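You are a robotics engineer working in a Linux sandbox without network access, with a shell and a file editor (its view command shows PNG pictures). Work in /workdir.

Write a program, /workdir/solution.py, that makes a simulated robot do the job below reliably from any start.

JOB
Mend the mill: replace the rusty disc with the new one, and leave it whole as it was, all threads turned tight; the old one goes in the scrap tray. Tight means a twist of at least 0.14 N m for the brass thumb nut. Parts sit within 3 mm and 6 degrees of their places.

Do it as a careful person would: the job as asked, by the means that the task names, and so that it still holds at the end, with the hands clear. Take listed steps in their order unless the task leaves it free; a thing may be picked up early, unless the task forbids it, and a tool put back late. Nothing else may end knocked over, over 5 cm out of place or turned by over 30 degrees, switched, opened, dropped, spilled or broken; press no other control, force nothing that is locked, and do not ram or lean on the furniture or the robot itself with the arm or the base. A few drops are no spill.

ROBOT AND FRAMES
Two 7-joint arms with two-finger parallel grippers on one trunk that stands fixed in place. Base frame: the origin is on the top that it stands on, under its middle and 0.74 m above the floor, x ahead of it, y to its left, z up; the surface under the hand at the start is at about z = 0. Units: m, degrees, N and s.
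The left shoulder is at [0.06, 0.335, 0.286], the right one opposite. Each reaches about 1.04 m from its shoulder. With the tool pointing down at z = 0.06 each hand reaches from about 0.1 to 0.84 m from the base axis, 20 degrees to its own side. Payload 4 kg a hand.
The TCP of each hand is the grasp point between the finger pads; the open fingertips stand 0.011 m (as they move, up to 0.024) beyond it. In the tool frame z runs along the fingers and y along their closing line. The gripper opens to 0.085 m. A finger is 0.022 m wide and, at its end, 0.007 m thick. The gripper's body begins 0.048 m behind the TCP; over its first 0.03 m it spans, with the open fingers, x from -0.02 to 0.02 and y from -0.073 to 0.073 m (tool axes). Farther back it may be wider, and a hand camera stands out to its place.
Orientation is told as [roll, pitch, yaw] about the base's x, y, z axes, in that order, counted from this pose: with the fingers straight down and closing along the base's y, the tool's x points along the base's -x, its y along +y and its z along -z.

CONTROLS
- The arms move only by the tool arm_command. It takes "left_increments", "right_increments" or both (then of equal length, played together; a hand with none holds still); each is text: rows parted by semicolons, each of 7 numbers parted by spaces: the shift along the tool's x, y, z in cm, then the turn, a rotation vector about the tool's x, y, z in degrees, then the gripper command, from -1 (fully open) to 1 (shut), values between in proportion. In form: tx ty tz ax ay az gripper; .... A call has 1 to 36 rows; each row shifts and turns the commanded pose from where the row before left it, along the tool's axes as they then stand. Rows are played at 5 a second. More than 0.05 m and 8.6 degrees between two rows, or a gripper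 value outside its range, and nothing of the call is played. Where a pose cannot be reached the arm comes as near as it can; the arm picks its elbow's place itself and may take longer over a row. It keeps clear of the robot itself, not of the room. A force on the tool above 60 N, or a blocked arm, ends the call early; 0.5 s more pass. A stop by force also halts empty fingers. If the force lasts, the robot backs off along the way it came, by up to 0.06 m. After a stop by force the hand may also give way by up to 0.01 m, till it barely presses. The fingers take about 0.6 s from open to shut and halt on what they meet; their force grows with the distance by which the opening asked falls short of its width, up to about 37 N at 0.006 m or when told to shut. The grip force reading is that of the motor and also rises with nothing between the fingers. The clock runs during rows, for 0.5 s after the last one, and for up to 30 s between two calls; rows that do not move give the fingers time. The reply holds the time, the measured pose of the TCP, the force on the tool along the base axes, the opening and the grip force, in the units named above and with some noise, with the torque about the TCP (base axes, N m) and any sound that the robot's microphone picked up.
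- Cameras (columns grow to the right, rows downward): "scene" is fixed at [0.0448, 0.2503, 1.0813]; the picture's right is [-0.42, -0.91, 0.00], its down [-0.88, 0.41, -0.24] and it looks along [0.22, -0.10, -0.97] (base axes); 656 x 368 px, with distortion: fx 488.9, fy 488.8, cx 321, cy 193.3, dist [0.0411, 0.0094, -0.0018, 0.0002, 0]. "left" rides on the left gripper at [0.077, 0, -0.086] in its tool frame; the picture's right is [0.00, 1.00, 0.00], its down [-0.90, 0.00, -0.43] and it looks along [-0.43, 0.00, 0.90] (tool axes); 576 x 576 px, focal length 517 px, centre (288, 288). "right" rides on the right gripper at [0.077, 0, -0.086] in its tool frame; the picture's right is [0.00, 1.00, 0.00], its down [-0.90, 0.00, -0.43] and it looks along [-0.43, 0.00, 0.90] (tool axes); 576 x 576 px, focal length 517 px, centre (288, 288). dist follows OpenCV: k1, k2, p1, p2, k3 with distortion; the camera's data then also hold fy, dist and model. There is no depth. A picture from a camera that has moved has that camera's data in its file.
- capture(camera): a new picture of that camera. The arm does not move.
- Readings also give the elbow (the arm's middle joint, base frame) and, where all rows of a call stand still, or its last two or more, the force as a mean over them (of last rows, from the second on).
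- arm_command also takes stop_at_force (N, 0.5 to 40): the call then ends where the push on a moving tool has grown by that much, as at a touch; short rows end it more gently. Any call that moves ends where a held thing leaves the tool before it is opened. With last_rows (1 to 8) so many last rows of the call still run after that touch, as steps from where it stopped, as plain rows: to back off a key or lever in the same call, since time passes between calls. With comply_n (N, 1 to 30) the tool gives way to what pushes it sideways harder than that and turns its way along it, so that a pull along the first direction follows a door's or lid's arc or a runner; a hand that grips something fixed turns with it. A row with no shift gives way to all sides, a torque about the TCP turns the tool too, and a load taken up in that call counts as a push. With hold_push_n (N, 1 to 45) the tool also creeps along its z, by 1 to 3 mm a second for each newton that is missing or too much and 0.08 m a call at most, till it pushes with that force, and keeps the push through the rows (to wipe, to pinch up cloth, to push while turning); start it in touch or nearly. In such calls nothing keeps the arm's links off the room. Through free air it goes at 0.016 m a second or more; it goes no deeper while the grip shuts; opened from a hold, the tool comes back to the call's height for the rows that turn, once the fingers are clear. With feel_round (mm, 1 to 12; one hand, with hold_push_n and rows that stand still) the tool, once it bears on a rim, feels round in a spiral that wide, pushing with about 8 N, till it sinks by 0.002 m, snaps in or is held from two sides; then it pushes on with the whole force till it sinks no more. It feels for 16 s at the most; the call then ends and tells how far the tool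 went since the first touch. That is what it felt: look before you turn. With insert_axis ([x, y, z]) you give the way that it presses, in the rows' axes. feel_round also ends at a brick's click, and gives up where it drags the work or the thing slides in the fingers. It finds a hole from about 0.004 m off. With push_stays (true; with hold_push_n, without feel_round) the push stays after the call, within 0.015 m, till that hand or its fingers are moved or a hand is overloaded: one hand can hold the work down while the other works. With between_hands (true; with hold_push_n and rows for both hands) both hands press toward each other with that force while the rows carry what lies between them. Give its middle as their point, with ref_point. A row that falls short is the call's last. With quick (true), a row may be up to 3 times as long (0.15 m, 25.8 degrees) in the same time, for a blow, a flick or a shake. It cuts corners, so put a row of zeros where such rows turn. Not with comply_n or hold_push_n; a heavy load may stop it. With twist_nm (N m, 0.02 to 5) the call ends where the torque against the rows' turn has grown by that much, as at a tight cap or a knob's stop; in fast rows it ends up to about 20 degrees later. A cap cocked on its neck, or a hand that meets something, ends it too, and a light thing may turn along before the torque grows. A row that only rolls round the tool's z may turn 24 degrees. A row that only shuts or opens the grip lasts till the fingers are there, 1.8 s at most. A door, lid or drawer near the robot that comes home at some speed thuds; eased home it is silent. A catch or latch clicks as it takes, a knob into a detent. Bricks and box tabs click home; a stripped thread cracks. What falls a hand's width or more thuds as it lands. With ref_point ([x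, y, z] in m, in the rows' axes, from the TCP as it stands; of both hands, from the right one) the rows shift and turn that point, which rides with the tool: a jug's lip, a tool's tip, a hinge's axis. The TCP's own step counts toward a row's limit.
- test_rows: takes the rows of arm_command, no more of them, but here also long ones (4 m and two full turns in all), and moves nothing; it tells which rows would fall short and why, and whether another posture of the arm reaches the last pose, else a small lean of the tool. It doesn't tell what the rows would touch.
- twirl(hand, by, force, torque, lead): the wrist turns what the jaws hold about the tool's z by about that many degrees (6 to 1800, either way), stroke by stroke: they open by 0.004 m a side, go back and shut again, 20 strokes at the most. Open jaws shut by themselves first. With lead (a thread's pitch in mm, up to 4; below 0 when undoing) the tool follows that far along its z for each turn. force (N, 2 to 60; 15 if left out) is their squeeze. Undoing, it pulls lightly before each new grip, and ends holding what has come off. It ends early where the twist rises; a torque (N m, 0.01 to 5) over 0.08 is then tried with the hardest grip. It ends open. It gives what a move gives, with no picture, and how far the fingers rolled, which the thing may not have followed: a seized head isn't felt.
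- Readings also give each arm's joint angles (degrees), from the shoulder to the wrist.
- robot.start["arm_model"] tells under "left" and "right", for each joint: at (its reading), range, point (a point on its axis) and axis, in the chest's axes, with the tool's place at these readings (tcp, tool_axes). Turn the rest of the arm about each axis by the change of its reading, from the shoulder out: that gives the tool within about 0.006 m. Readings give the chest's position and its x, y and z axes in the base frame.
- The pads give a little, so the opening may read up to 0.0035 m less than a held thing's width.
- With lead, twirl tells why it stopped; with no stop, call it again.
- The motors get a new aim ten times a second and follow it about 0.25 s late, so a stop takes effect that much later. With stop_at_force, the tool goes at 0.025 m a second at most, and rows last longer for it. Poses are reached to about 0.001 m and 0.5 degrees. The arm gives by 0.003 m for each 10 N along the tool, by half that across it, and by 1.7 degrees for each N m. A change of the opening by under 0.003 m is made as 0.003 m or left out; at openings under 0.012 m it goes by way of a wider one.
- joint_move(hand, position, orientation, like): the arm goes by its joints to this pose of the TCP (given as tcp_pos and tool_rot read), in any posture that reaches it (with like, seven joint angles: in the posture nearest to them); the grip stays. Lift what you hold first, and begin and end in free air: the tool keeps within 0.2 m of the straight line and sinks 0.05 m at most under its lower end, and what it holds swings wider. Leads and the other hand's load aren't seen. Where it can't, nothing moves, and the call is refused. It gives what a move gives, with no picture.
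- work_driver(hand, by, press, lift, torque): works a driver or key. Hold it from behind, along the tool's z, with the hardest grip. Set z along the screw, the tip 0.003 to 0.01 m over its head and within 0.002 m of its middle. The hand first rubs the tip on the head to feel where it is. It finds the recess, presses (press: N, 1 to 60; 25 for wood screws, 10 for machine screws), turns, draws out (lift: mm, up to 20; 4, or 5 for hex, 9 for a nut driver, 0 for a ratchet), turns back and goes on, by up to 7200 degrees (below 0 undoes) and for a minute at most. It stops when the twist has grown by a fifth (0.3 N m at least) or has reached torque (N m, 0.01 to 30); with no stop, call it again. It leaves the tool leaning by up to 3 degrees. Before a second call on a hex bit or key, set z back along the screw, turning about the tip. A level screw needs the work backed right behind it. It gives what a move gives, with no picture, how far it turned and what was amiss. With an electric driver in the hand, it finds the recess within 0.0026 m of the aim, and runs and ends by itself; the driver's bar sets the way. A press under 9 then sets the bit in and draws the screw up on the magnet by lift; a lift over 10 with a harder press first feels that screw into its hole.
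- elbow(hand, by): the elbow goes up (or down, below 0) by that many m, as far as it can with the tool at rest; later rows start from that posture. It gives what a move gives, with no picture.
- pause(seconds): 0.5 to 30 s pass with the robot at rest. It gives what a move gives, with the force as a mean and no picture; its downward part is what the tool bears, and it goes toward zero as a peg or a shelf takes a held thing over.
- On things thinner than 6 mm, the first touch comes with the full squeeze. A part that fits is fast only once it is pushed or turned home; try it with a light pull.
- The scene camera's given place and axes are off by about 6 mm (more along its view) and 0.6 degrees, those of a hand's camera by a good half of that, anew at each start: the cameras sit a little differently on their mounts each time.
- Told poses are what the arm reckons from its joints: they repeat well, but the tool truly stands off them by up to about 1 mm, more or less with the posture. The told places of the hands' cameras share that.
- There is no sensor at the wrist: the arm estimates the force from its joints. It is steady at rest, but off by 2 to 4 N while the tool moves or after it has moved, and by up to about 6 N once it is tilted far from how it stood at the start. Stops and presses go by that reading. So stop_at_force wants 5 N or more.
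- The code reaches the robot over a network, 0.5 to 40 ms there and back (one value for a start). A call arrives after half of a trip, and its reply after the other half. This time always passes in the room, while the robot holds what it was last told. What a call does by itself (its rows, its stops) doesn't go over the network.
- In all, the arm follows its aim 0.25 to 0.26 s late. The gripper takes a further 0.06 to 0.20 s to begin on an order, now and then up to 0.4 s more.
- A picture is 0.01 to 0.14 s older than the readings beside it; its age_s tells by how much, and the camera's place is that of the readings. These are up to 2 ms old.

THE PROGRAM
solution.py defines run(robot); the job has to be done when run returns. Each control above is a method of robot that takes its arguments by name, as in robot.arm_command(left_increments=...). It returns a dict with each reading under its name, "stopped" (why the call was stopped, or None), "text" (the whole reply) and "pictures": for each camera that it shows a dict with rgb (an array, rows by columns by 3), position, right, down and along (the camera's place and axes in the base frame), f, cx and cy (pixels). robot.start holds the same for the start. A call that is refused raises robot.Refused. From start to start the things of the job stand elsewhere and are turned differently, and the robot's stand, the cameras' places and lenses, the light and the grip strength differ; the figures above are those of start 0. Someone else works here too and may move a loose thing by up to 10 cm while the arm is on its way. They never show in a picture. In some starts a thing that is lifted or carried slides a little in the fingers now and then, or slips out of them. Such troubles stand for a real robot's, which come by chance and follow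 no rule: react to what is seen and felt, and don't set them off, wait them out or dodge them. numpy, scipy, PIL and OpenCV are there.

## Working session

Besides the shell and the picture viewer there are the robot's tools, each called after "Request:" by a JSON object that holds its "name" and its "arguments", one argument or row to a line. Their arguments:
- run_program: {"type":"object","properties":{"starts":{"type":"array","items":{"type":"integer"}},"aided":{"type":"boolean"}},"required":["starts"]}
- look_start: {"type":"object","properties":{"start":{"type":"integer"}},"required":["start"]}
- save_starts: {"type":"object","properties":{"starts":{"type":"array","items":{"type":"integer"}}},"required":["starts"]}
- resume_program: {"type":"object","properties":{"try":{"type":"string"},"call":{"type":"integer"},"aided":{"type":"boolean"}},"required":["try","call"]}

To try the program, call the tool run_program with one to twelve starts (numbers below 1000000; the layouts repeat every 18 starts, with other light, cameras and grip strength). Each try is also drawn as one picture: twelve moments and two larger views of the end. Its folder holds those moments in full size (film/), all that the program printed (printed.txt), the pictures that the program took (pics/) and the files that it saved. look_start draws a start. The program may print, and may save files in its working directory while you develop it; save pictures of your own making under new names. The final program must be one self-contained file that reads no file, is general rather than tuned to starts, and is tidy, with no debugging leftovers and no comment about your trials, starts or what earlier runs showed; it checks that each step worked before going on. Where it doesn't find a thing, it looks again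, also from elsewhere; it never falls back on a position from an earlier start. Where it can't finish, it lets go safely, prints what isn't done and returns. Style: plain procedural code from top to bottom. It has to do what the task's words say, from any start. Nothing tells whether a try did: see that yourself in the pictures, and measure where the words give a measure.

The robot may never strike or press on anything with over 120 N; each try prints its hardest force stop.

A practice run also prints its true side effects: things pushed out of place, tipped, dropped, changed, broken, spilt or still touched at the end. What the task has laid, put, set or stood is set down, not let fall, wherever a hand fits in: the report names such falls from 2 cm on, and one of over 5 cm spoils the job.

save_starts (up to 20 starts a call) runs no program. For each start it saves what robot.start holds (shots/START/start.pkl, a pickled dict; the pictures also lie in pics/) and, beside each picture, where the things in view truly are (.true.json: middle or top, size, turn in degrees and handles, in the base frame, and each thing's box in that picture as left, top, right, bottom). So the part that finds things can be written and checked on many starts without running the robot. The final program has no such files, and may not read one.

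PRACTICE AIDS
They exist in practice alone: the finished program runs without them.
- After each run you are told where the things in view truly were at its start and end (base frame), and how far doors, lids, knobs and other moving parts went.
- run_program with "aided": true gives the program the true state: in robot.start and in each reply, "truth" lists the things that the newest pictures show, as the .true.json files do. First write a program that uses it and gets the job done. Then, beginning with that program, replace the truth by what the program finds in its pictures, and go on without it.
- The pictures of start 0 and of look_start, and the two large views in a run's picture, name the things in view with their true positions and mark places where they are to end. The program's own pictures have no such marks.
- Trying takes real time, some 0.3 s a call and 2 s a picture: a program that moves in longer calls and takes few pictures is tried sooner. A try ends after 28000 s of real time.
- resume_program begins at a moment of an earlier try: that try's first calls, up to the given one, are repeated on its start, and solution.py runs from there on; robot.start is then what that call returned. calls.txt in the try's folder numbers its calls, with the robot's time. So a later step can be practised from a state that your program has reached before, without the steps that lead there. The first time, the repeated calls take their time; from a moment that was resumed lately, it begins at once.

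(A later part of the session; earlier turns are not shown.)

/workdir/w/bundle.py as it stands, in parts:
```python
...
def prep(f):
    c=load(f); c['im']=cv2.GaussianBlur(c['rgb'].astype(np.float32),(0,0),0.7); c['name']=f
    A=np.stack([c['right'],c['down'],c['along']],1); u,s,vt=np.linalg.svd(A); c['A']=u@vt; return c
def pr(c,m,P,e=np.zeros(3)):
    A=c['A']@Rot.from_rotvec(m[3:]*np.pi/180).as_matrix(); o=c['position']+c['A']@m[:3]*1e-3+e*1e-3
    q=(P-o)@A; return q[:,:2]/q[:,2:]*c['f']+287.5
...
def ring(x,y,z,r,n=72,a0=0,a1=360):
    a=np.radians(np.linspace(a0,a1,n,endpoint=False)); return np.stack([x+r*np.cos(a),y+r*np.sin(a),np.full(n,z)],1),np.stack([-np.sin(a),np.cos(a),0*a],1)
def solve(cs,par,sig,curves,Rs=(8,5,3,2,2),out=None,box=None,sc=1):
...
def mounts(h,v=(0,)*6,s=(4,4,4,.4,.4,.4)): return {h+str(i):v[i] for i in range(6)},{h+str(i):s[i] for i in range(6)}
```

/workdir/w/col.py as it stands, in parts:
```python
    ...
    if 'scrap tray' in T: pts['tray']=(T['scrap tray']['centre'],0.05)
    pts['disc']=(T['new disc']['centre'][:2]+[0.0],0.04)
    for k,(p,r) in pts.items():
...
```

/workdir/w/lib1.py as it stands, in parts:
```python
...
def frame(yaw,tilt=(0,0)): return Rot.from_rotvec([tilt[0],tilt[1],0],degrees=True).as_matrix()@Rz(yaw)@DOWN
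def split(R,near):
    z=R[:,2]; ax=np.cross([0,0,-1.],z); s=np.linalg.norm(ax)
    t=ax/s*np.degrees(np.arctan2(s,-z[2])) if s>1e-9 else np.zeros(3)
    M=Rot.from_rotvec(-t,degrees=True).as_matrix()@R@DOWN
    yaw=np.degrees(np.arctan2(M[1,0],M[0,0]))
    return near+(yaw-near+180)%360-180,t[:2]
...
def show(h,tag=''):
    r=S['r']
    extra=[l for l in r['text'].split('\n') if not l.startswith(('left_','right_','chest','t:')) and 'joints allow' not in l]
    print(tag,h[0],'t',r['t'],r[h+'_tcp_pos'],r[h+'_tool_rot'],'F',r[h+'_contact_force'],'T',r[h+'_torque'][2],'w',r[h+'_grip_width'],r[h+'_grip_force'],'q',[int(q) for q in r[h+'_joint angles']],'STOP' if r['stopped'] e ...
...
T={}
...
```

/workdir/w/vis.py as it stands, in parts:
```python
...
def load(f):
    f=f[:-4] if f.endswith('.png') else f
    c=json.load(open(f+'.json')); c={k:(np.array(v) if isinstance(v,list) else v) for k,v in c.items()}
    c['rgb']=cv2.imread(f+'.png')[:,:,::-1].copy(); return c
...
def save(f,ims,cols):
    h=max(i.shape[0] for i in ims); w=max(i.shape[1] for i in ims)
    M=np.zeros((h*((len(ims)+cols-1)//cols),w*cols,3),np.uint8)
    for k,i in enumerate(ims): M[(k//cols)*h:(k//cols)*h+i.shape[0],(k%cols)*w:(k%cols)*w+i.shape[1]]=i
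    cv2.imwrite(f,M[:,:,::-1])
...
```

```bash
cd /workdir; cat > w/b6.py <<'E'
from bundle import *
def line(a,b,n):
    a=np.array(a,float);b=np.array(b,float)
    t=np.linspace(0.12,0.88,n)[:,None]; return a+(b-a)*t,np.tile((b-a)/np.linalg.norm(b-a),(n,1))
cat=lambda L:tuple(map(np.concatenate,zip(*L)))
m=np.array([1.29,1.99,-3.36,-0.09,-0.07,-0.23])
cs=[prep(f'runs/003_start0/pics/{n}_left') for n in ('008','010','013','015','017','020')]
par,sig=mounts('L',m,(.05,.05,.05,.01,.01,.01))
par.update(xk=63,zk=35,rk=8,yk=0); sig.update(yk=1)
R=Rot.from_euler('xyz',[-0.24,1.82,-95.6],degrees=True).as_matrix(); o=np.array([265.03,230.37,106.93])/1e3
W=lambda L:[(P@R.T+o,T@R.T) for P,T in L]
def cv(p,j): return W([ring(p['xk']/1e3,p['yk']/1e3,p['zk']/1e3,p['rk']/1e3,24)])
p=solve(cs,par,sig,cv,Rs=(8,5,3,2,2))
x=p['xk']/1e3; ims=[]
for c in [cs[i] for i in (1,2,3,5)]:
    L=[ring(x,0,z/1e3,r/1e3,24) for z,r in ((p['zk'],p['rk']),(25,12),(15,12),(4,7))]+[line([.013,0,-.014],[.045,0,-.014],8),line([.045,0,-.014],[x,0,.003],6),ring(0,0,.006,.015,30),ring(0,0,-.052,.013,30)]
    P=np.concatenate([a for a,b in W(L)]); uv=pr(c,m,P); b=np.r_[np.maximum(uv.min(0)-20,0),uv.max(0)+20].astype(int); sc=3
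    im=cv2.resize(c['rgb'][b[1]:b[3],b[0]:b[2]],None,fx=sc,fy=sc,interpolation=cv2.INTER_CUBIC)
    for u in uv: cv2.circle(im,tuple(int(round(v)) for v in (u-b[:2]+0.5)*sc-0.5),2,(0,255,0),-1)
    ims.append(im)
save('w/a.png',ims,2)
cs=[prep(f'runs/007_start0/pics/{n}_left') for n in ('083','086')]
c=cs[1]; A=c['A']@Rot.from_rotvec(m[3:]*np.pi/180).as_matrix(); e=c['position']+c['A']@m[:3]*1e-3; d=A@[(420-287.5)/517,(309-287.5)/517,1]; q=e+d*(0.0707-e[2])/d[2]
par,sig=mounts('L',m,(.05,.05,.05,.01,.01,.01)); par.update(x=q[0]*1e3,y=q[1]*1e3,zc=70.7,rc=8.5,rh=4.2,zh=65,r=15); sig.update(zc=1,r=0.2)
def cv(p,j):
    f=lambda z,r,n:ring(p['x']/1e3,p['y']/1e3,p[z]/1e3,p[r]/1e3,n)
    return [f('zc','rc',24),f('zc','rh',18),f('zh','r',36)]
solve(cs,par,sig,cv,Rs=(5,3,2,2),out='w/b.png',box=(300,130,500,380),sc=3)
E
python3 w/b6.py
```

```text
L0 1.29±0.05  L1 1.98±0.05  L2 -3.36±0.05  L3 -0.09±0.01  L4 -0.07±0.01  L5 -0.23±0.01  xk 62.31±0.21  zk 34.22±0.23  rk 7.94±0.03  yk -0.20±0.14
pose errs [[-0.2, -0.04, -0.05], [-0.1, -0.08, -0.02], [0.19, -0.03, 0.24], [-0.07, 0.01, -0.0], [0.06, 0.07, -0.07], [0.14, 0.07, -0.1]]
003_start0/pics/008_left +0.17/0.17/0.96
003_start0/pics/010_left +0.01/0.12/0.71
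003_start0/pics/013_left -0.22/0.22/0.96
003_start0/pics/015_left -0.06/0.07/0.92
003_start0/pics/017_left +0.01/0.09/0.79
003_start0/pics/020_left -0.05/0.08/0.96
L0 1.29±0.05  L1 1.99±0.05  L2 -3.36±0.05  L3 -0.09±0.01  L4 -0.07±0.01  L5 -0.23±0.01  x 181.48±0.39  y 64.19±0.22  zc 70.60±0.72  rc 8.76±0.06  rh 4.42±0.05  zh 66.22±0.74  r 14.92±0.07
pose errs [[-0.08, 0.01, 0.02], [0.08, -0.01, -0.01]]
007_start0/pics/083_left -0.02/0.25/1.00 +0.20/0.28/0.83 -0.04/0.25/0.94
007_start0/pics/086_left +0.15/0.63/0.58 -0.06/0.19/0.89 +0.07/0.28/0.75
```

View /workdir/w/a.png

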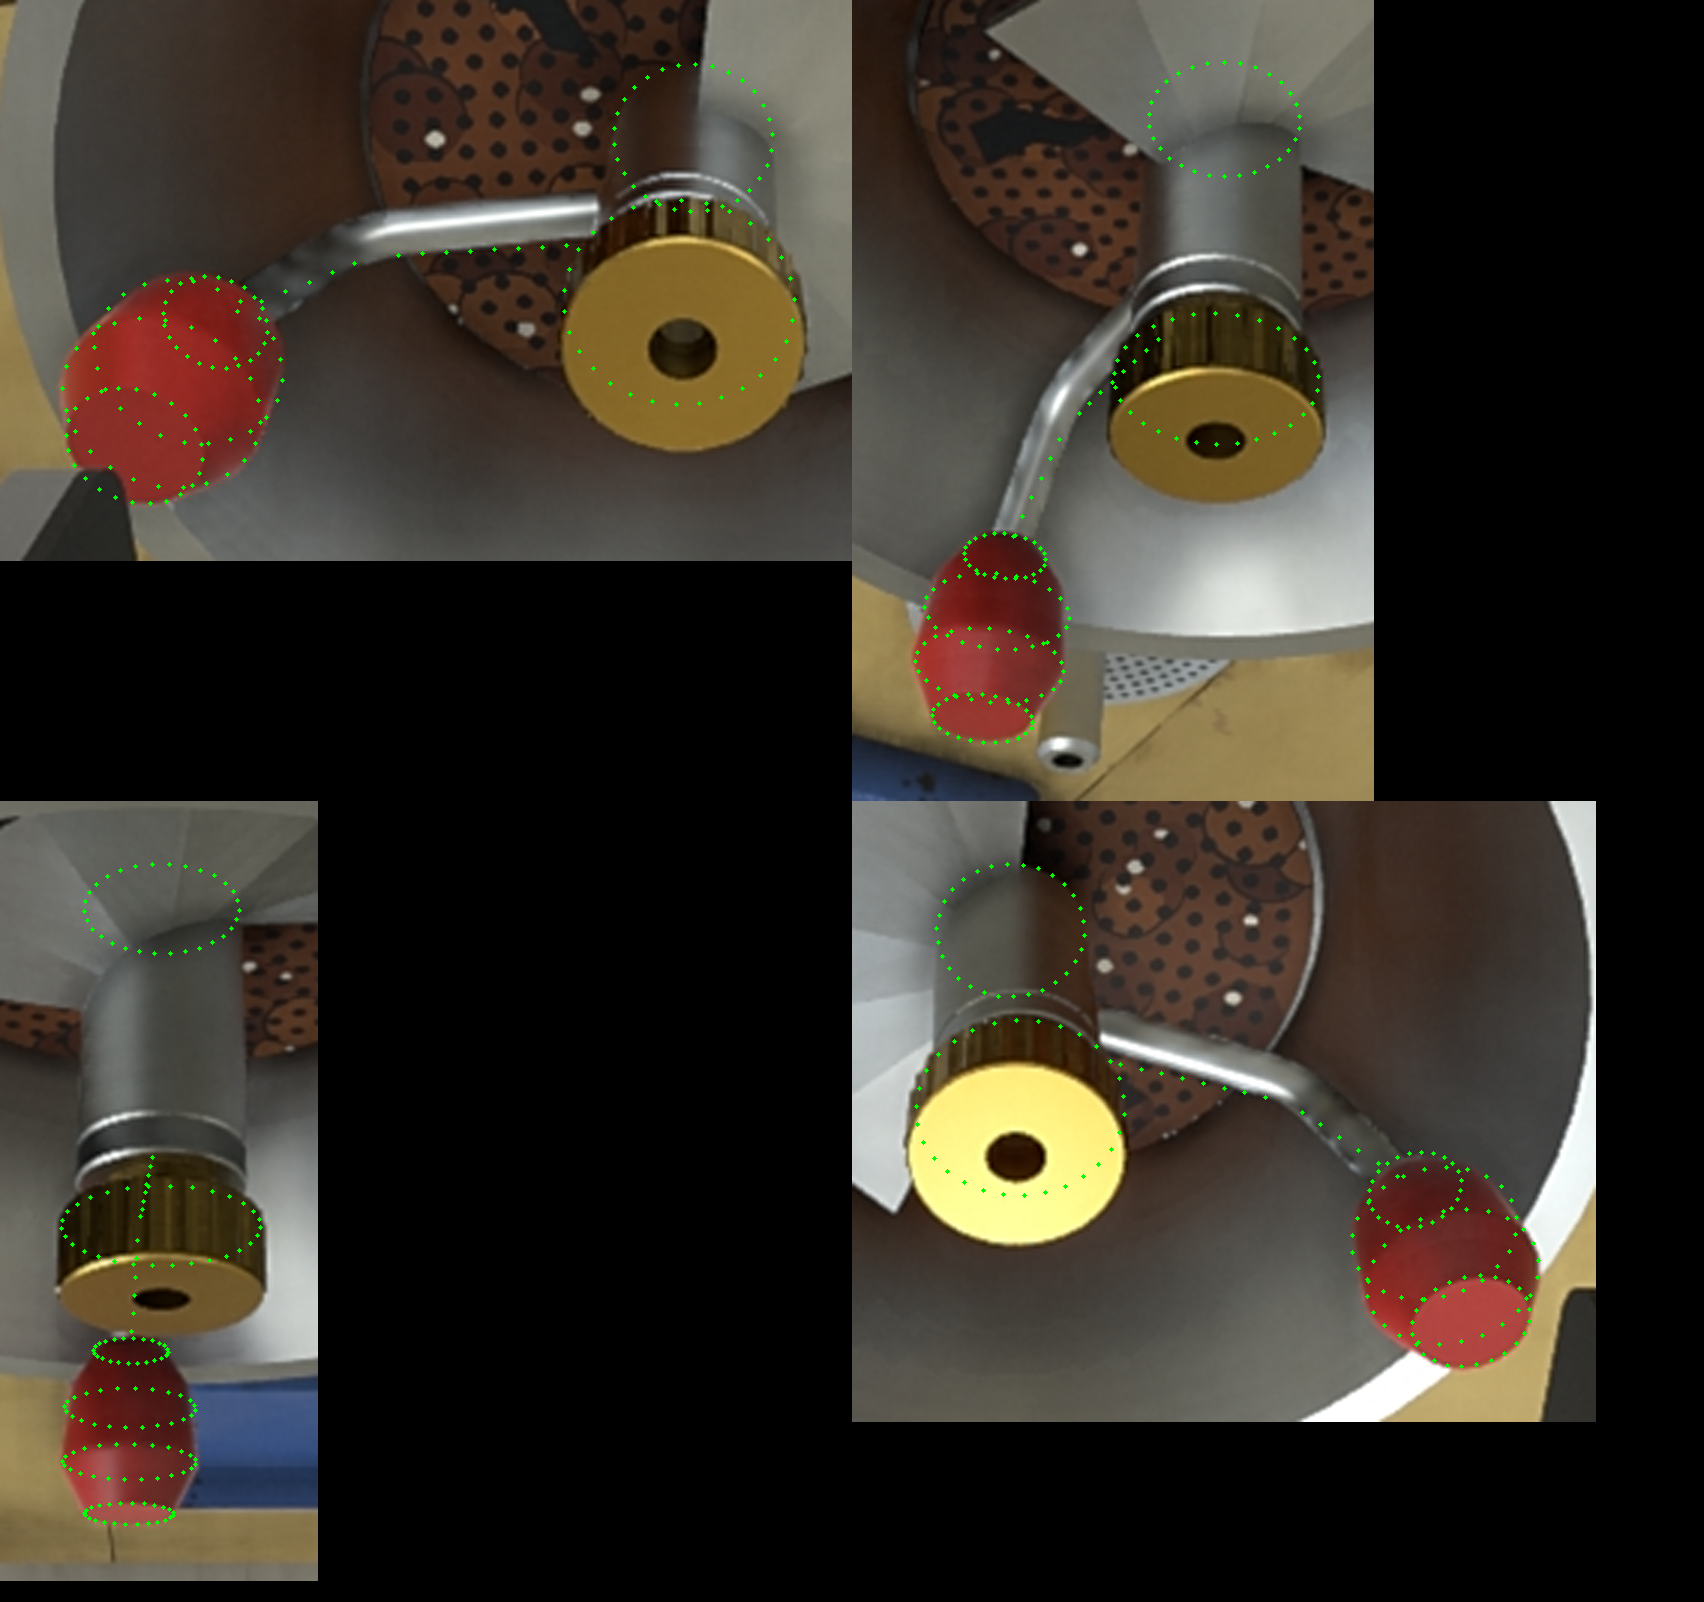

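View /workdir/w/b.png

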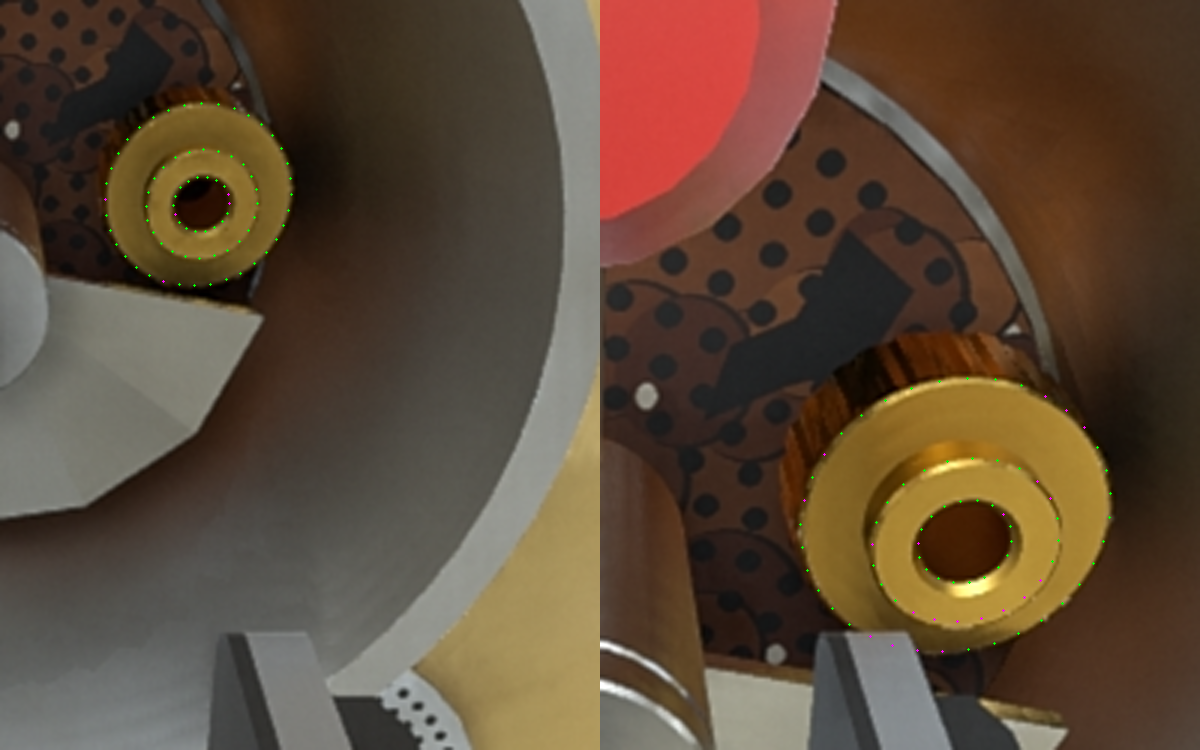

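```bash
cd /workdir; cat > w/s1.py <<'E'
"""Mend the food mill: swap its rusty disc for the new one and screw it together again.

Poses are 4 x 4 matrices in the base frame. A part's own frame has its origin at the
foot of its bore and z up the bore; the crank's x points to its knob.
"""
import cv2
import numpy as np
from scipy.spatial.transform import Rotation

MM = 0.001
UP = np.array([0.0, 0.0, 1.0])
RANDOM = np.random.default_rng(0)

# What is known so far: the robot, its last reply and where the things are.
STATE = {}


# ---------------------------------------------------------------- poses

def pose_of(position=(0, 0, 0), turn=(0, 0, 0)):
    """Pose (or stack of poses) from a position and a rotation vector in degrees."""
    position, turn = np.broadcast_arrays(np.asarray(position, float), np.asarray(turn, float))
    pose = np.zeros(position.shape[:-1] + (4, 4))
    pose[..., :3, :3] = Rotation.from_rotvec(turn.reshape(-1, 3), degrees=True).as_matrix().reshape(
        pose[..., :3, :3].shape)
    pose[..., :3, 3] = position
    pose[..., 3, 3] = 1
    return pose


def standing(place, z=0.0, yaw=0.0):
    return pose_of([place[0], place[1], z], [0, 0, yaw])


def nudged(pose, shift=(0, 0, 0), turn=(0, 0, 0)):
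    """The pose shifted along, and turned about, the base axes through its own origin."""
    change = pose_of(shift, turn)
    result = change @ pose
    result[..., :3, 3] = pose[..., :3, 3] + change[..., :3, 3]
    return result


def outward(pose, points):
    return points @ np.swapaxes(pose[..., :3, :3], -1, -2) + pose[..., None, :3, 3]


def inward(pose, points):
    return (points - pose[..., None, :3, 3]) @ pose[..., :3, :3]


def heading(vector):
    return np.degrees(np.arctan2(vector[1], vector[0]))


def towards(angle):
    return np.array([np.cos(np.radians(angle)), np.sin(np.radians(angle)), 0.0])


def wrapped(angle, middle=0.0):
    return middle + (angle - middle + 180) % 360 - 180


def tilt_of(pose):
    return np.degrees(np.arccos(np.clip(pose[..., 2, 2], -1, 1)))


def apart(a, b):
    """Level distance between two poses."""
    return np.linalg.norm(a[:2, 3] - b[:2, 3])


# ---------------------------------------------------------------- shapes, in mm
# An edge point is a row: place, direction, radius. With a radius it stands for the side
# of a round rod, wherever the camera sees that side.

def ring(z, radius, count, x=0.0):
    a = np.linspace(0, 2 * np.pi, count, endpoint=False)
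    return np.column_stack([x + radius * np.cos(a), radius * np.sin(a), z + 0 * a,
                            -np.sin(a), np.cos(a), 0 * a, 0 * a])


def path(corners, count, radius=0.0):
    corners = np.array(corners, float)
    return np.array([[*(a + t * (b - a)), *((b - a) / np.linalg.norm(b - a)), r]
                     for a, b in zip(corners, corners[1:])
                     for t in np.linspace(0.12, 0.88, count) for r in sorted({-radius, radius})])


def oblong(z, x, y, count):
    return path([(x, y, z), (-x, y, z), (-x, -y, z), (x, -y, z), (x, y, z)], count)


def upright_rod(low, high, radius, count, x=0.0):
    return path([(x, 0, low), (x, 0, high)], count, radius)


def shape(grain, edges, colours, solids=(), bulk=()):
    """grain: the coarsest useful resolution. solids: upright cylinders (x, low, high, radius)."""
    skin = [ring(z, r, int(r) + 8, x) for x, low, high, r in solids
            for z in np.linspace(low, high, int(high - low) // 6 + 2)]
    return {'grain': grain * MM,
            'edges': np.vstack(edges) * [MM, MM, MM, 1, 1, 1, MM],
            'colours': {name: np.vstack(rows)[:, :3] * MM for name, rows in colours.items()},
            'solids': np.array(solids).reshape(-1, 4) * MM,
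            'skin': np.vstack([*skin, *bulk, *edges])[:, :3] * MM}


def disc_shape(colour):
    return shape(6, [ring(2.7, 52.5, 60), ring(0, 52.5, 16), ring(50, 7.55, 20), ring(50, 4.65, 16),
                     ring(0, 4.65, 8), upright_rod(5, 48, 8.8, 5)],
                 {colour: [ring(2, 47, 12), ring(2, 26, 6), upright_rod(10, 50, 0, 3)]},
                 [(0, 0, 2.7, 52.5), (0, 2.7, 50, 8.8)], [ring(2.7, r, r) for r in (20, 31, 42)])


BLADE = np.array([[*(49.46 * towards(a)[:2]), z]
                  for a, z in zip(np.linspace(100, 260, 7), np.linspace(4.1, 22.4, 7))])
ARM = [(13, 0, 31.5), (42, 0, 31.5), (62.3, 0, 54)]
HANDLE = [(-106, 0, 98), (-176, 0, 98)]
SHAPES = {
    'mill': shape(6, [ring(105.1, 91.2, 80), ring(104.1, 84, 80)], {'steel': [ring(104.6, 87, 24)]},
                  bulk=[ring(z, r, 70) for z, r in ((53, 55), (63, 62), (73, 68), (83, 74), (93, 79))]
                  + [upright_rod(50, 125, 0, 10), ring(98, 12, 8, -170)]
                  + [path(HANDLE, 8) + [0, y, 8, 0, 0, 0, 0] for y in (-9, 9)]
                  + [ring(z, 100, 40) for z in (5, 25)]),
    'handle': shape(4, [path(HANDLE, 8, 11.5), path([(-92, 0, 98), (-104, 0, 98)], 4, 4)],
                    {'rust': [path(HANDLE, 6)]}),
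    'nut': shape(2.5, [ring(18, 14.9, 40), ring(18, 4.2, 16), ring(4.6, 14.9, 28), ring(0, 8.8, 24),
                       ring(0, 4.4, 16), upright_rod(4.6, 18, 15, 3)],
                 {'brass': [ring(17, 11, 8), ring(5, 11, 8)]}, [(0, 4.6, 18, 14.9), (0, 0, 4.6, 8.8)]),
    'crank': shape(5, [path(BLADE, 8), *[path([c * [0.35, 0.35, 1], c], 8) for c in BLADE[::6]],
                       ring(52, 12.7, 28), ring(52, 4.9, 18), ring(0, 12.7, 12), upright_rod(22, 50, 13, 4),
                       path(ARM, 4, 3.2), ring(86.2, 8, 14, 62.3), ring(77, 12, 14, 62.3),
                       upright_rod(66, 77, 12, 2, 62.3)],
                   {'red': [ring(66, 7, 4, 62.3), ring(79, 7, 4, 62.3)],
                    'steel': [BLADE * [0.8, 0.8, 1], np.array([[0, 0, 25], [0, 0, 45]])]},
                   [(0, 0, 52, 12.7), (62.3, 66, 77, 12), (62.3, 56, 86.2, 8)],
                   [path(BLADE * [k, k, 1], 3) for k in (0.5, 0.75)]),
    'old disc': disc_shape('rust'),
    'new disc': disc_shape('steel'),
    'rest': shape(5, [oblong(10.2, 55, 50, 14), ring(60, 7, 16), upright_rod(15, 58, 8, 4)],
                  {'wood': [oblong(10, 46, 41, 4)]}, [(0, 10, 60, 7)], [oblong(10, 30, 28, 6)]),
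    'tray': shape(7, [oblong(21, 80, 80, 14)], {'blue': [oblong(10, 70, 70, 5)]},
                  bulk=[oblong(22, 76, 76, 20)]),
}

# Colours as ranges of log(red / green) and log(blue / green), counted from the table's.
COLOURS = {'brass': ((-0.3, -3.0), (0.3, -0.15)), 'red': ((0.5, 0.1), (3.0, 0.7)),
           'rust': ((0.15, -0.15), (0.55, 0.4)), 'steel': ((-0.3, 0.25), (-0.05, 0.62)),
           'wood': ((0.025, 0.05), (0.12, 0.17)), 'blue': ((-0.8, 0.72), (-0.33, 1.3))}


def fingertip(opening):
    """How far the fingertips stand beyond the TCP."""
    return np.interp(opening, [0.04, 0.06, 0.085], [0.0237, 0.0205, 0.011])


def hand_boxes(opening):
    """The hand as boxes (low corner, high corner) in the tool frame: pads, fingers, body, camera."""
    y, z = opening / 2, fingertip(opening)
    finger = np.array([[(-0.011, y, z - 0.04), (0.011, y + 0.008, z)],
                       [(-0.014, y + 0.004, z - 0.06), (0.014, y + 0.02, z - 0.019)],
                       [(-0.02, y, -0.078), (0.02, min(y + 0.04, 0.073), z - 0.045)]])
    boxes = [np.sort(box * [1, side, 1], axis=0) for box in finger for side in (1, -1)]
    return np.array(boxes + [[(-0.04, -0.055, -0.3), (0.04, 0.055, -0.078)],
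                             [(0.04, -0.025, -0.13), (0.105, 0.025, -0.07)]])


def box_corners(boxes):
    return np.stack([boxes[:, [i, j, k], [0, 1, 2]] for i in (0, 1) for j in (0, 1) for k in (0, 1)], 1)


# ---------------------------------------------------------------- pictures

def make_view(camera, picture):
    """A picture made ready for measuring: undistorted, with its colours and the fingers masked."""
    rgb, f = np.ascontiguousarray(picture['rgb']), picture['f']
    lens = np.array([[f, 0, picture['cx']], [0, f, picture['cy']], [0, 0, 1.0]])
    if picture.get('dist') is not None:
        true_lens = lens.copy()
        true_lens[1, 1] = picture.get('fy', f)
        rgb = cv2.undistort(rgb, true_lens, np.array(picture['dist'], float), None, lens)
    told = pose_of(picture['position'])
    told[:3, :3] = Rotation.from_matrix(
        np.column_stack([picture['right'], picture['down'], picture['along']])).as_matrix()
    view = {'camera': camera, 'told': told, 'f': f, 'middle': lens[:2, 2] - 0.5, 'maps': {},
            'image': cv2.GaussianBlur(rgb.astype(np.float32), (0, 0), 0.7),
            'free': np.pad(np.ones(np.subtract(rgb.shape[:2], 6), np.float32), 3)}

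    logs = np.log(cv2.GaussianBlur(view['image'], (0, 0), 0.8) + 4)
    tint = logs[..., [0, 2]] - logs[..., [1]]
    table = cv2.inRange(tint, (0.0, -0.6), (0.3, -0.3)) > 0
    if table.mean() > 0.2 or (table.any() and camera not in STATE['table tint']):
        STATE['table tint'][camera] = np.median(tint[table], axis=0)
    view['tint'] = (tint - STATE['table tint'].get(camera, (0.15, -0.44))).astype(np.float32)

    if camera != 'scene':
        for corners in box_corners(hand_boxes(opening_of(camera))[:6]):
            pixels = project(view, outward(tool_pose(camera), corners))
            cv2.fillConvexPoly(view['free'], cv2.convexHull(np.int32(pixels)), 0)
        view['free'] = cv2.erode(view['free'], np.ones((5, 5)))
    return view


def camera_pose(view):
    return view['told'] @ STATE['mount'][view['camera']]


def project(view, points):
    seen = inward(camera_pose(view), points)
    return seen[..., :2] / np.maximum(seen[..., 2:], 0.01) * view['f'] + view['middle']


def sample(image, pixels):
    """Values of an image at an array (rows, columns, 2) of pixels."""
    return cv2.remap(image, pixels.astype(np.float32), None, cv2.INTER_LINEAR)


def hidden(points, eye, solids):
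    """Which points lie behind one of the solids; points and eye are in the solids' frame."""
    sight = eye - points
    rise = np.where(abs(sight[..., 2]) < 1e-9, 1e-9, sight[..., 2])
    run = (sight[..., :2] ** 2).sum(-1) + 1e-12
    covered = np.zeros(points.shape[:-1], bool)
    for x, low, high, radius in solids:
        a, b = (low + 0.4 * MM - points[..., 2]) / rise, (high - 0.4 * MM - points[..., 2]) / rise
        first, last = np.maximum(np.minimum(a, b), 0), np.minimum(np.maximum(a, b), 1)
        offset = points[..., :2] - [x, 0]
        nearest = np.clip(-(offset * sight[..., :2]).sum(-1) / run, first, last)
        miss = ((offset + nearest[..., None] * sight[..., :2]) ** 2).sum(-1)
        covered |= (first < last) & (miss < (radius - 0.4 * MM) ** 2)
    return covered


def outline(view, name, poses):
    """A thing's edge points at each pose: places, pixels, normals, and which of them show."""
    edges = SHAPES[name]['edges']
    camera = camera_pose(view)[None, :3, 3]
    eye = inward(poses, camera)
    along, radius = edges[:, 3:6], edges[:, 6:]
    out = eye - edges[:, :3]
    out -= (out * along).sum(-1, keepdims=True) * along
    distance = np.linalg.norm(out, axis=-1, keepdims=True) + 1e-9
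    near = np.minimum(abs(radius) / distance, 1)
    local = edges[:, :3] + (radius * np.sqrt(1 - near ** 2) * np.cross(along, out)
                            + abs(radius) * near * out) / distance
    points = outward(poses, local)
    pixels = project(view, points)
    step = project(view, outward(poses, local + 0.1 * MM * along)) - pixels
    normals = step[..., ::-1] * [1, -1] / (np.linalg.norm(step, axis=-1, keepdims=True) + 1e-9)
    facing = (near[..., 0] < 0.7) & ~hidden(local, eye, SHAPES[name]['solids'])
    shown = facing & (sample(view['free'], pixels) > 0.9)
    for other, pose in view.get('in front', {}).items():
        if other != name:
            shown &= ~hidden(inward(pose, points), inward(pose, camera), SHAPES[other]['solids'])
    return points, pixels, normals, shown, facing


def coarse_maps(view, name, shrink):
    """A smaller picture's edge directions (as doubled angles) and its masks of a thing's colours."""
    if (name, shrink) not in view['maps']:
        def small(image):
            return cv2.resize(image, None, fx=1 / shrink, fy=1 / shrink, interpolation=cv2.INTER_AREA)
        masks = {colour: small(view['free'] * (cv2.inRange(view['tint'], *COLOURS[colour]) > 0))
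                 for colour in SHAPES[name]['colours']}
        layers = np.dstack([small(view['image']), *(40 * mask for mask in masks.values())])
        dx, dy = (cv2.Sobel(layers, -1, *order) / 8 for order in ((1, 0), (0, 1)))
        size = np.sqrt((dx ** 2 + dy ** 2).sum(-1, keepdims=True)) + 1e-6
        angles = np.dstack([(dx ** 2 - dy ** 2).sum(-1), (2 * dx * dy).sum(-1)]) / (size * (size + 4))
        view['maps'][name, shrink] = cv2.GaussianBlur(angles, (0, 0), 0.6), masks
    return view['maps'][name, shrink]


def colour_match(view, name, poses, shrink=1):
    """How much of a thing, at each pose, shows its own colours; what is not in view counts a third."""
    shares = []
    for colour, mask in coarse_maps(view, name, shrink)[1].items():
        pixels = project(view, outward(poses, SHAPES[name]['colours'][colour]))
        unseen = 1 - sample(view['free'], pixels)
        shares.append((sample(mask, (pixels + 0.5) / shrink - 0.5) + unseen / 3).mean(-1))
    return np.mean(shares, axis=0)


def likeness(views, name, poses, grain):
    """How well each pose explains the views, judged at a resolution of `grain` metres."""
    total = np.zeros(len(poses))
    for view in views:
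        distance = np.median(np.linalg.norm(poses[:, :3, 3] - camera_pose(view)[:3, 3], axis=1))
        shrink = 2 ** int(np.clip(np.round(np.log2(0.7 * grain * view['f'] / distance)), 0, 4))
        for start in range(0, len(poses), 1000):
            some = poses[start:start + 1000]
            _, pixels, n, shown, facing = outline(view, name, some)
            angles = sample(coarse_maps(view, name, shrink)[0], (pixels + 0.5) / shrink - 0.5)
            agree = angles[..., 0] * (n[..., 0] ** 2 - n[..., 1] ** 2) + 2 * angles[..., 1] * n.prod(-1)
            total[start:start + 1000] += ((agree * shown).sum(1) / facing.sum(1).clip(20)
                                          + 0.5 * colour_match(view, name, some, shrink))
    return total / len(views)


def edge_offsets(view, pixels, normals, reach):
    """For each point the way along its normal to the best edge within reach, and whether there is one."""
    steps = np.arange(-reach - 1, reach + 1.1, 0.5)
    line = pixels[:, None] + steps[:, None] * normals[:, None]
    aside = normals[:, None, ::-1] * [1, -1]
    strips = [sample(view['image'], line + k * aside) for k in (-1, 0, 1)]
    profile = np.mean(strips, axis=0)
    across = np.linalg.norm(profile[:, 2:] - profile[:, :-2], axis=2)
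    lengthwise = np.linalg.norm(strips[2] - strips[0], axis=2)[:, 2:-2] / 2
    before, here, after = across[:, :-2], across[:, 1:-1], across[:, 2:]
    peaks = (here >= before) & (here > after) & (here > 2.5) & (here > 2 * lengthwise)
    merit = peaks * np.minimum(here, 20) * np.exp(-(steps[2:-2] / reach) ** 2)
    best = np.arange(len(pixels)), merit.argmax(1)
    fine = (before - after)[best] / np.minimum((before - 2 * here + after)[best], -1e-6) / 4
    return steps[2:-2][best[1]] + fine.clip(-0.25, 0.25), merit[best] > 0


def edge_equations(view, name, pose, reach):
    """Weighted equations that move a thing's edge points onto the edges seen, and how many fit."""
    points, pixels, normals, shown, _ = (a[0] for a in outline(view, name, pose[None]))
    offsets, found = edge_offsets(view, pixels, normals, reach)
    use = shown & found
    pull = np.column_stack([((project(view, points + 1e-5 * axis) - pixels) * normals).sum(1) / 1e-5
                            for axis in np.eye(3)])
    weight = use / np.sqrt(1 + (4 * offsets / reach) ** 2) / max(0.5, reach / 3)
    return points, pull * weight[:, None], offsets * weight, (use & (abs(offsets) < 0.9)).sum(), shown.sum()


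def by_pose(points, pull, origin):
    """The equations' coefficients for a shift (m) and a turn (degrees) about the origin."""
    return np.hstack([pull, np.radians(np.cross(points - origin, pull))])


def refine(views, name, pose, slack, reaches=(6, 4, 3, 2, 1.5)):
    """Fits a pose to the edges. slack: how far each of its six freedoms may be off (m, degrees).

    Returns the pose and the share of the thing's visible edge points that lie on edges.
    """
    slack, moved = np.array(slack, float), np.zeros(6)
    for reach in (*reaches, reaches[-1]):
        parts = [edge_equations(view, name, pose, reach) for view in views]
        rows = np.vstack([by_pose(p[0], p[1], pose[:3, 3]) for p in parts]) * slack
        step = np.linalg.solve(rows.T @ rows + np.eye(6), rows.T @ np.hstack([p[2] for p in parts]) - moved)
        moved += step
        pose = nudged(pose, *np.split(step * slack, 2))
    return pose, sum(p[3] for p in parts) / max(sum(p[4] for p in parts), 30)


def search(views, name, poses, slack):
    """The best fit that can be grown from the given trial poses, and its quality (0 to 1)."""
    grain, free = SHAPES[name]['grain'], np.array(slack) > 0
    match = np.concatenate([np.mean([colour_match(view, name, some) for view in views], axis=0)
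                            for some in np.array_split(poses, len(poses) // 20000 + 1)])
    order = np.argsort(-match)[:6000]
    poses = poses[order[match[order] > 0.36]]
    if not len(poses):
        return None, 0.0
    swing = np.degrees(1 / np.linalg.norm(SHAPES[name]['skin'], axis=1).max())
    for size in grain * np.array([1, 1, 0.7, 0.5, 0.35, 0.25]):
        best = poses[np.argsort(-likeness(views, name, poses, size))[:40]]
        jitter = RANDOM.normal(size=(20, len(best), 6)) * free * size * np.repeat([0.5, 0.7 * swing], 3)
        jitter[0] = 0
        poses = nudged(best, jitter[..., :3], jitter[..., 3:]).reshape(-1, 4, 4)
    fits = [refine(views, name, pose, slack) for pose in best[:40:8]]
    pose, quality = max(fits, key=lambda fit: fit[1])
    coloured = np.mean([colour_match(view, name, pose[None]) for view in views]) > 0.36
    return pose, quality * coloured


def calibrate(views, mill):
    """Finds how a hand's camera truly sits from views of the mill's rim at different wrist rolls."""
    camera = views[0]['camera']
    slack = np.array([0.01, 0.01, 0.004, 0.004, 0.005, 0.4, 0.4, 0.4])
    moved = np.zeros(8)
    for reach in (24, 16, 10, 7, 5, 3, 2, 2, 1.5, 1.5):
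        rows, wanted, good, shown = [], [], 0, 0
        for view in views:
            points, pull, offsets, fitting, count = edge_equations(view, 'mill', mill, reach)
            own = camera_pose(view)
            rows.append(np.hstack([pull[:, :2], -by_pose(inward(own, points), pull @ own[:3, :3], 0)]))
            wanted.append(offsets)
            good, shown = good + fitting, shown + count
        rows = np.vstack(rows) * slack
        step = np.linalg.solve(rows.T @ rows + np.eye(8), rows.T @ np.hstack(wanted) - moved)
        moved += step
        step *= slack
        mill = nudged(mill, [*step[:2], 0])
        STATE['mount'][camera] = STATE['mount'][camera] @ pose_of(step[2:5], step[5:])
    return mill, good / max(shown, 30)
E
cat > w/off.py <<'E'
"""offline harness"""
import sys,json,glob,time,os
sys.path.insert(0,'/workdir/w'); import vis
exec(open('/workdir/w/s1.py').read())
CUR={}
def opening_of(h): return CUR['w']
def tool_pose(h): return CUR['tool']
def reset():
    STATE['table tint']={}; STATE['mount']={c:np.eye(4) for c in ('scene','left','right')}
reset()
def V(f,w=0.085):
    c=vis.load(f); cam=f.replace('.png','').split('_')[-1]
    if cam!='scene':
        A=np.column_stack([c['right'],c['down'],c['along']]); M=np.array([[0,1,0],[-0.903,0,-0.4296],[-0.4296,0,0.903]]).T
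        T=np.eye(4); T[:3,:3]=Rotation.from_matrix(A@M.T).as_matrix(); T[:3,3]=c['position']-T[:3,:3]@[0.077,0,-0.086]
        CUR.update(w=w,tool=T)
    v=make_view(cam,c); v['name']=f; v['tool']=CUR.get('tool'); return v
def overlay(v,things,mask=True):
    im=np.clip(v['image'],0,255).astype(np.uint8).copy()
    if mask: im[v['free']<0.5,2]=np.maximum(im[v['free']<0.5,2],110)
    for name,pose in things:
        if pose is None: continue
        _,px,n,shown,_=(a[0] for a in outline(v,name,pose[None])); o,f=edge_offsets(v,px,n,1.5)
        for u,g in zip(px[shown],(f&(abs(o)<0.9))[shown]): cv2.circle(im,(int(round(u[0])),int(round(u[1]))),1,(0,255,0) if g else (255,0,255),-1)
    return im
def fmt(p): return 'None' if p is None else '(%.1f %.1f %.1f yaw %.1f tilt %.1f)'%(*(p[:3,3]*1000),heading(p[:3,0]),tilt_of(p))
def truth_of(s):
    T={}
    for c in ('scene','left','right'):
        for t in json.load(open(f'/workdir/shots/{s}/pics/000_{c}.true.json'))['things']:
            if 'centre' in t: T[t['name']]=t
    return T
E
cat > w/t1.py <<'E'
exec(open('/workdir/w/off.py').read())
ims=[]
for s in range(18):
    reset(); T=truth_of(s); v=V(f'shots/{s}/pics/000_scene'); out='%2d'%s; found=[]
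    for name,tn in (('mill','rusty disc'),('new disc','new disc'),('tray','scrap tray'),('rest','crank rest')):
        t0=time.time(); g=SHAPES[name]['grain']
        X,Y=np.meshgrid(np.arange(0.05,1.05,g),np.arange(-0.7,0.7,g)); P=np.column_stack([X.ravel(),Y.ravel(),0*X.ravel()])
        turn=np.zeros_like(P); yaw=name in('tray','rest')
        if yaw: turn[:,2]=RANDOM.uniform(0,180,len(P))
        p,q=search([v],name,pose_of(P,turn),[.005,.005,0,0,0,5*yaw]); found.append((name,p))
        e=np.linalg.norm(p[:2,3]-T[tn]['centre'][:2])*1000 if p is not None and tn in T else -1
        out+=' | %s e%4.0f q%.2f c%.2f %.1fs'%(name,e,q,colour_match(v,name,p[None])[0] if p is not None else 0,time.time()-t0)
    print(out,flush=True); ims.append(overlay(v,found))
vis.save('w/a.png',ims[:9],3); vis.save('w/b.png',ims[9:],3)
E
python3 w/t1.py
```

```text
 0 | mill e   7 q0.96 c0.99 0.6s | new disc e   6 q0.80 c1.00 0.6s | tray e   5 q0.95 c0.99 0.1s | rest e 995 q0.00 c0.33 0.2s
 1 | mill e 698 q0.33 c1.00 0.5s | new disc e 186 q0.37 c1.00 0.6s | tray e  -1 q0.00 c0.00 0.1s | rest e  -1 q0.86 c0.96 0.2s
 2 | mill e  12 q0.98 c1.00 0.5s | new disc e  11 q0.84 c0.97 0.6s | tray e  10 q0.82 c1.00 0.1s | rest e  17 q0.88 c1.00 0.2s
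 3 | mill e   9 q0.96 c0.96 0.5s | new disc e   5 q0.78 c1.00 0.6s | tray e   7 q0.75 c1.00 0.1s | rest e  10 q0.66 c0.68 0.2s
 4 | mill e   9 q0.97 c1.00 0.5s | new disc e  10 q0.79 c0.95 0.6s | tray e  -1 q0.95 c1.00 0.1s | rest e   5 q0.47 c0.62 0.2s
 5 | mill e 764 q0.26 c1.00 0.5s | new disc e   7 q0.86 c1.00 0.6s | tray e   7 q0.95 c1.00 0.1s | rest e  18 q0.59 c0.86 0.2s
 6 | mill e   8 q0.98 c1.00 0.5s | new disc e   8 q0.80 c0.98 0.6s | tray e   7 q0.75 c1.00 0.1s | rest e  -1 q0.00 c0.00 0.1s
 7 | mill e  12 q0.98 c0.95 0.5s | new disc e  14 q0.83 c0.98 0.6s | tray e  18 q0.98 c1.00 0.1s | rest e   9 q0.85 c1.00 0.2s
 8 | mill e   5 q0.98 c0.98 0.5s | new disc e   6 q0.84 c1.00 0.6s | tray e  11 q0.79 c1.00 0.1s | rest e   5 q0.75 c1.00 0.2s
 9 | mill e 235 q0.27 c0.96 0.5s | new disc e 627 q0.38 c1.00 0.6s | tray e  16 q0.88 c0.99 0.1s | rest e  14 q0.62 c0.70 0.2s
10 | mill e   4 q0.97 c1.00 0.5s | new disc e   3 q0.80 c1.00 0.6s | tray e   9 q1.00 c1.00 0.1s | rest e   3 q0.89 c1.00 0.2s
11 | mill e   7 q0.97 c0.92 0.5s | new disc e   8 q0.79 c1.00 0.6s | tray e   8 q0.98 c1.00 0.1s | rest e   8 q0.84 c1.00 0.2s
12 | mill e  10 q0.98 c1.00 0.5s | new disc e  10 q0.82 c1.00 0.6s | tray e  13 q0.84 c1.00 0.1s | rest e  11 q0.85 c1.00 0.2s
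13 | mill e   3 q0.97 c1.00 0.5s | new disc e   2 q0.78 c0.98 0.6s | tray e   2 q0.84 c1.00 0.1s | rest e  12 q0.59 c0.69 0.2s
14 | mill e   4 q0.89 c0.95 0.5s | new disc e   4 q0.82 c1.00 0.6s | tray e   3 q0.71 c0.80 0.1s | rest e   5 q0.76 c1.00 0.2s
15 | mill e  19 q0.97 c0.98 0.5s | new disc e  18 q0.84 c1.00 0.6s | tray e  18 q0.93 c1.00 0.1s | rest e  20 q0.76 c0.83 0.2s
16 | mill e   4 q0.98 c0.96 0.5s | new disc e   5 q0.77 c0.96 0.6s | tray e  -1 q0.98 c1.00 0.1s | rest e   5 q0.82 c1.00 0.2s
17 | mill e 480 q0.32 c1.00 0.5s | new disc e   2 q0.82 c1.00 0.6s | tray e   3 q0.50 c0.60 0.1s | rest e  -1 q0.00 c0.33 0.2s
```

```bash
cd /workdir; sed -i 's/    order = np.argsort(-match)\[:6000\]/    order = np.argsort(-match)[:30000]/' w/s1.py; python3 w/t1.py | cut -c1-75 | sed -n '2p;6p;10p;18p'
cat > w/t2.py <<'E'
exec(open('/workdir/w/off.py').read())
def around(p,r,g,yaw=False):
    X,Y=np.meshgrid(np.arange(-r,r,g),np.arange(-r,r,g)); P=np.column_stack([X.ravel(),Y.ravel(),0*X.ravel()])+p
    t=np.zeros_like(P); t[:,2]=RANDOM.uniform(0,360,len(P))*yaw; return pose_of(P,t)
vs=[V(f'runs/003_start0/pics/{n}_left') for n in ('010','017','020')]
p,q=search(vs[:1],'mill',around([.25,.22,0],.12,.006),[.005,.005,.005,0,0,0]); print(fmt(p),q)
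p[2,3]=0; p,q=calibrate(vs,p); m=STATE['mount']['left']; print(fmt(p),q,np.round(m[:3,3]*1000,2),np.round(Rotation.from_matrix(m[:3,:3]).as_rotvec(degrees=True),2))
STATE['mount']['right']=pose_of([.00147,-.00064,-.0075],[.48,.03,.32])
mill=p; ims=[]
def go(f,w,items):
    v=V('runs/'+f,w); res=[]
    for name,poses,slack in items:
        t0=time.time(); p,q=search([v],name,poses(v) if callable(poses) else poses,slack); print(f,name,fmt(p),'q %.2f'%q,'%.1fs'%(time.time()-t0)); res.append((name,p))
    ims.append(overlay(v,res))
F=[.003]*3+[3]*3; AX=[.003]*3+[3,3,0]
def held(h): return lambda v: nudged(v['tool']@pose_of([0,0,h],[0,180,0]),RANDOM.normal(size=(500,3))*.003,RANDOM.normal(size=(500,3))*4)
go('003_start0/pics/017_left',0.085,[('handle',nudged(mill,turn=np.outer(np.arange(0,360,2),UP)),[0,0,0,0,0,5]),('crank',nudged(mill,[0,0,.055],np.outer(np.arange(0,360,2),UP)),F),('nut',around([.265,.231,.107],.01,.002),AX),('new disc',around([.3,0,0],.15,.006),[.005,.005,0,0,0,0])])
go('009_start0/pics/076_right',0.029,[('mill',around([.25,.22,0],.12,.006),[.005,.005,.002,0,0,0]),('nut',held(.029),AX)])
go('009_start0/pics/085_right',0.05,[('nut',around([.2,.05,0],.15,.0025),AX)])
go('009_start0/pics/090_left',0.044,[('crank',nudged(mill,[0,0,.055],np.outer(np.arange(0,360,2),UP)),F)])
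go('009_start0/pics/093_left',0.044,[('crank',nudged(mill,[0,0,.055],np.outer(np.arange(0,360,2),UP)),F),('mill',around([.265,.231,0],.02,.003),[.005,.005,.002,0,0,0])])
go('009_start0/pics/102_left',0.025,[('crank',held(.055),F),('rest',around([.3,.5,0],.1,.003,True),[.005,.005,0,0,0,5])])
go('009_start0/pics/118_right',0.04,[('old disc',around([.265,.231,.05],.02,.003),AX),('nut',around([.2,.05,0],.15,.0025),AX)])
go('009_start0/pics/122_right',0.04,[('old disc',around([.265,.231,.05],.02,.003),AX)])
go('009_start0/pics/128_right',0.017,[('old disc',held(.05),AX),('tray',around([.3,-.2,0],.1,.005,True),[.005,.005,0,0,0,5])])
go('009_start0/pics/155_right',0.017,[('new disc',held(.05),AX),('mill',around([.25,.22,0],.12,.006),[.005,.005,.002,0,0,0])])
go('009_start0/pics/179_left',0.025,[('crank',held(.055),F),('mill',around([.25,.22,0],.12,.006),[.005,.005,.002,0,0,0])])
go('009_start0/pics/072_right',0.029,[('nut',held(.029),AX),('mill',around([.265,.231,0],.02,.003),[.005,.005,.002,0,0,0])])
vis.save('w/a.png',ims,4)
E
python3 w/t2.py
```

```text
 1 | mill e  36 q0.72 c0.81 1.5s | new disc e 186 q0.37 c1.00 1.5s | tray e
 5 | mill e   8 q0.96 c0.94 1.3s | new disc e   7 q0.85 c1.00 1.5s | tray e
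 9 | mill e  12 q0.98 c0.92 1.3s | new disc e  14 q0.88 c1.00 1.3s | tray e
17 | mill e   4 q0.86 c0.82 1.3s | new disc e   2 q0.81 c1.00 1.4s | tray e
(264.2 230.0 -4.2 yaw 0.0 tilt 0.0) 0.9615384615384616
(265.0 230.8 0.0 yaw 0.0 tilt 0.0) 0.9348739495798319 [ 0.71  2.02 -3.25] [-0.06  0.06 -0.41]
003_start0/pics/017_left handle (265.0 230.8 0.0 yaw -95.4 tilt 0.0) q 0.27 0.1s
003_start0/pics/017_left crank (265.2 231.8 54.9 yaw -95.1 tilt 1.2) q 0.65 0.4s
003_start0/pics/017_left nut (265.0 230.9 107.3 yaw 0.1 tilt 1.1) q 0.90 0.3s
003_start0/pics/017_left new disc (348.1 3.8 0.0 yaw 0.0 tilt 0.0) q 0.88 0.3s
009_start0/pics/076_right mill (263.8 231.8 0.6 yaw 0.0 tilt 0.0) q 0.88 0.3s
009_start0/pics/076_right nut (263.7 231.0 181.0 yaw -113.9 tilt 1.1) q 0.85 0.3s
009_start0/pics/085_right nut (170.6 51.5 4.0 yaw 0.0 tilt 0.3) q 0.86 0.3s
009_start0/pics/090_left crank (264.1 232.1 55.4 yaw -92.0 tilt 1.5) q 0.86 0.4s
009_start0/pics/093_left crank (264.0 232.2 54.8 yaw -92.3 tilt 2.6) q 0.82 0.4s
009_start0/pics/093_left mill (263.6 224.6 -8.5 yaw 0.0 tilt 0.0) q 0.37 0.2s
009_start0/pics/102_left crank (320.0 494.6 134.4 yaw 179.2 tilt 2.2) q 0.88 0.4s
009_start0/pics/102_left rest (326.0 485.8 0.0 yaw 102.6 tilt 0.0) q 0.00 0.2s
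009_start0/pics/118_right old disc (264.7 233.9 55.8 yaw 0.3 tilt 0.2) q 0.72 0.3s
009_start0/pics/118_right nut (169.7 49.9 0.6 yaw 0.0 tilt 0.9) q 0.96 0.3s
009_start0/pics/122_right old disc (264.7 234.2 47.8 yaw -0.4 tilt 4.9) q 0.43 0.3s
009_start0/pics/128_right old disc (310.5 -178.9 131.9 yaw -151.2 tilt 0.6) q 0.88 0.3s
009_start0/pics/128_right tray (309.5 -179.3 0.0 yaw -0.5 tilt 0.0) q 0.56 0.1s
009_start0/pics/155_right new disc (264.7 232.9 115.8 yaw -114.1 tilt 10.9) q 0.48 0.3s
009_start0/pics/155_right mill (263.9 231.8 0.9 yaw 0.0 tilt 0.0) q 0.99 0.3s
009_start0/pics/179_left crank (264.3 233.8 111.1 yaw -92.8 tilt 3.8) q 0.87 0.4s
009_start0/pics/179_left mill (264.2 231.2 0.2 yaw 0.0 tilt 0.0) q 0.95 0.3s
009_start0/pics/072_right nut (265.6 232.4 124.1 yaw 31.1 tilt 1.9) q 0.79 0.3s
009_start0/pics/072_right mill (263.0 230.8 0.7 yaw 0.0 tilt 0.0) q 1.00 0.3s
```

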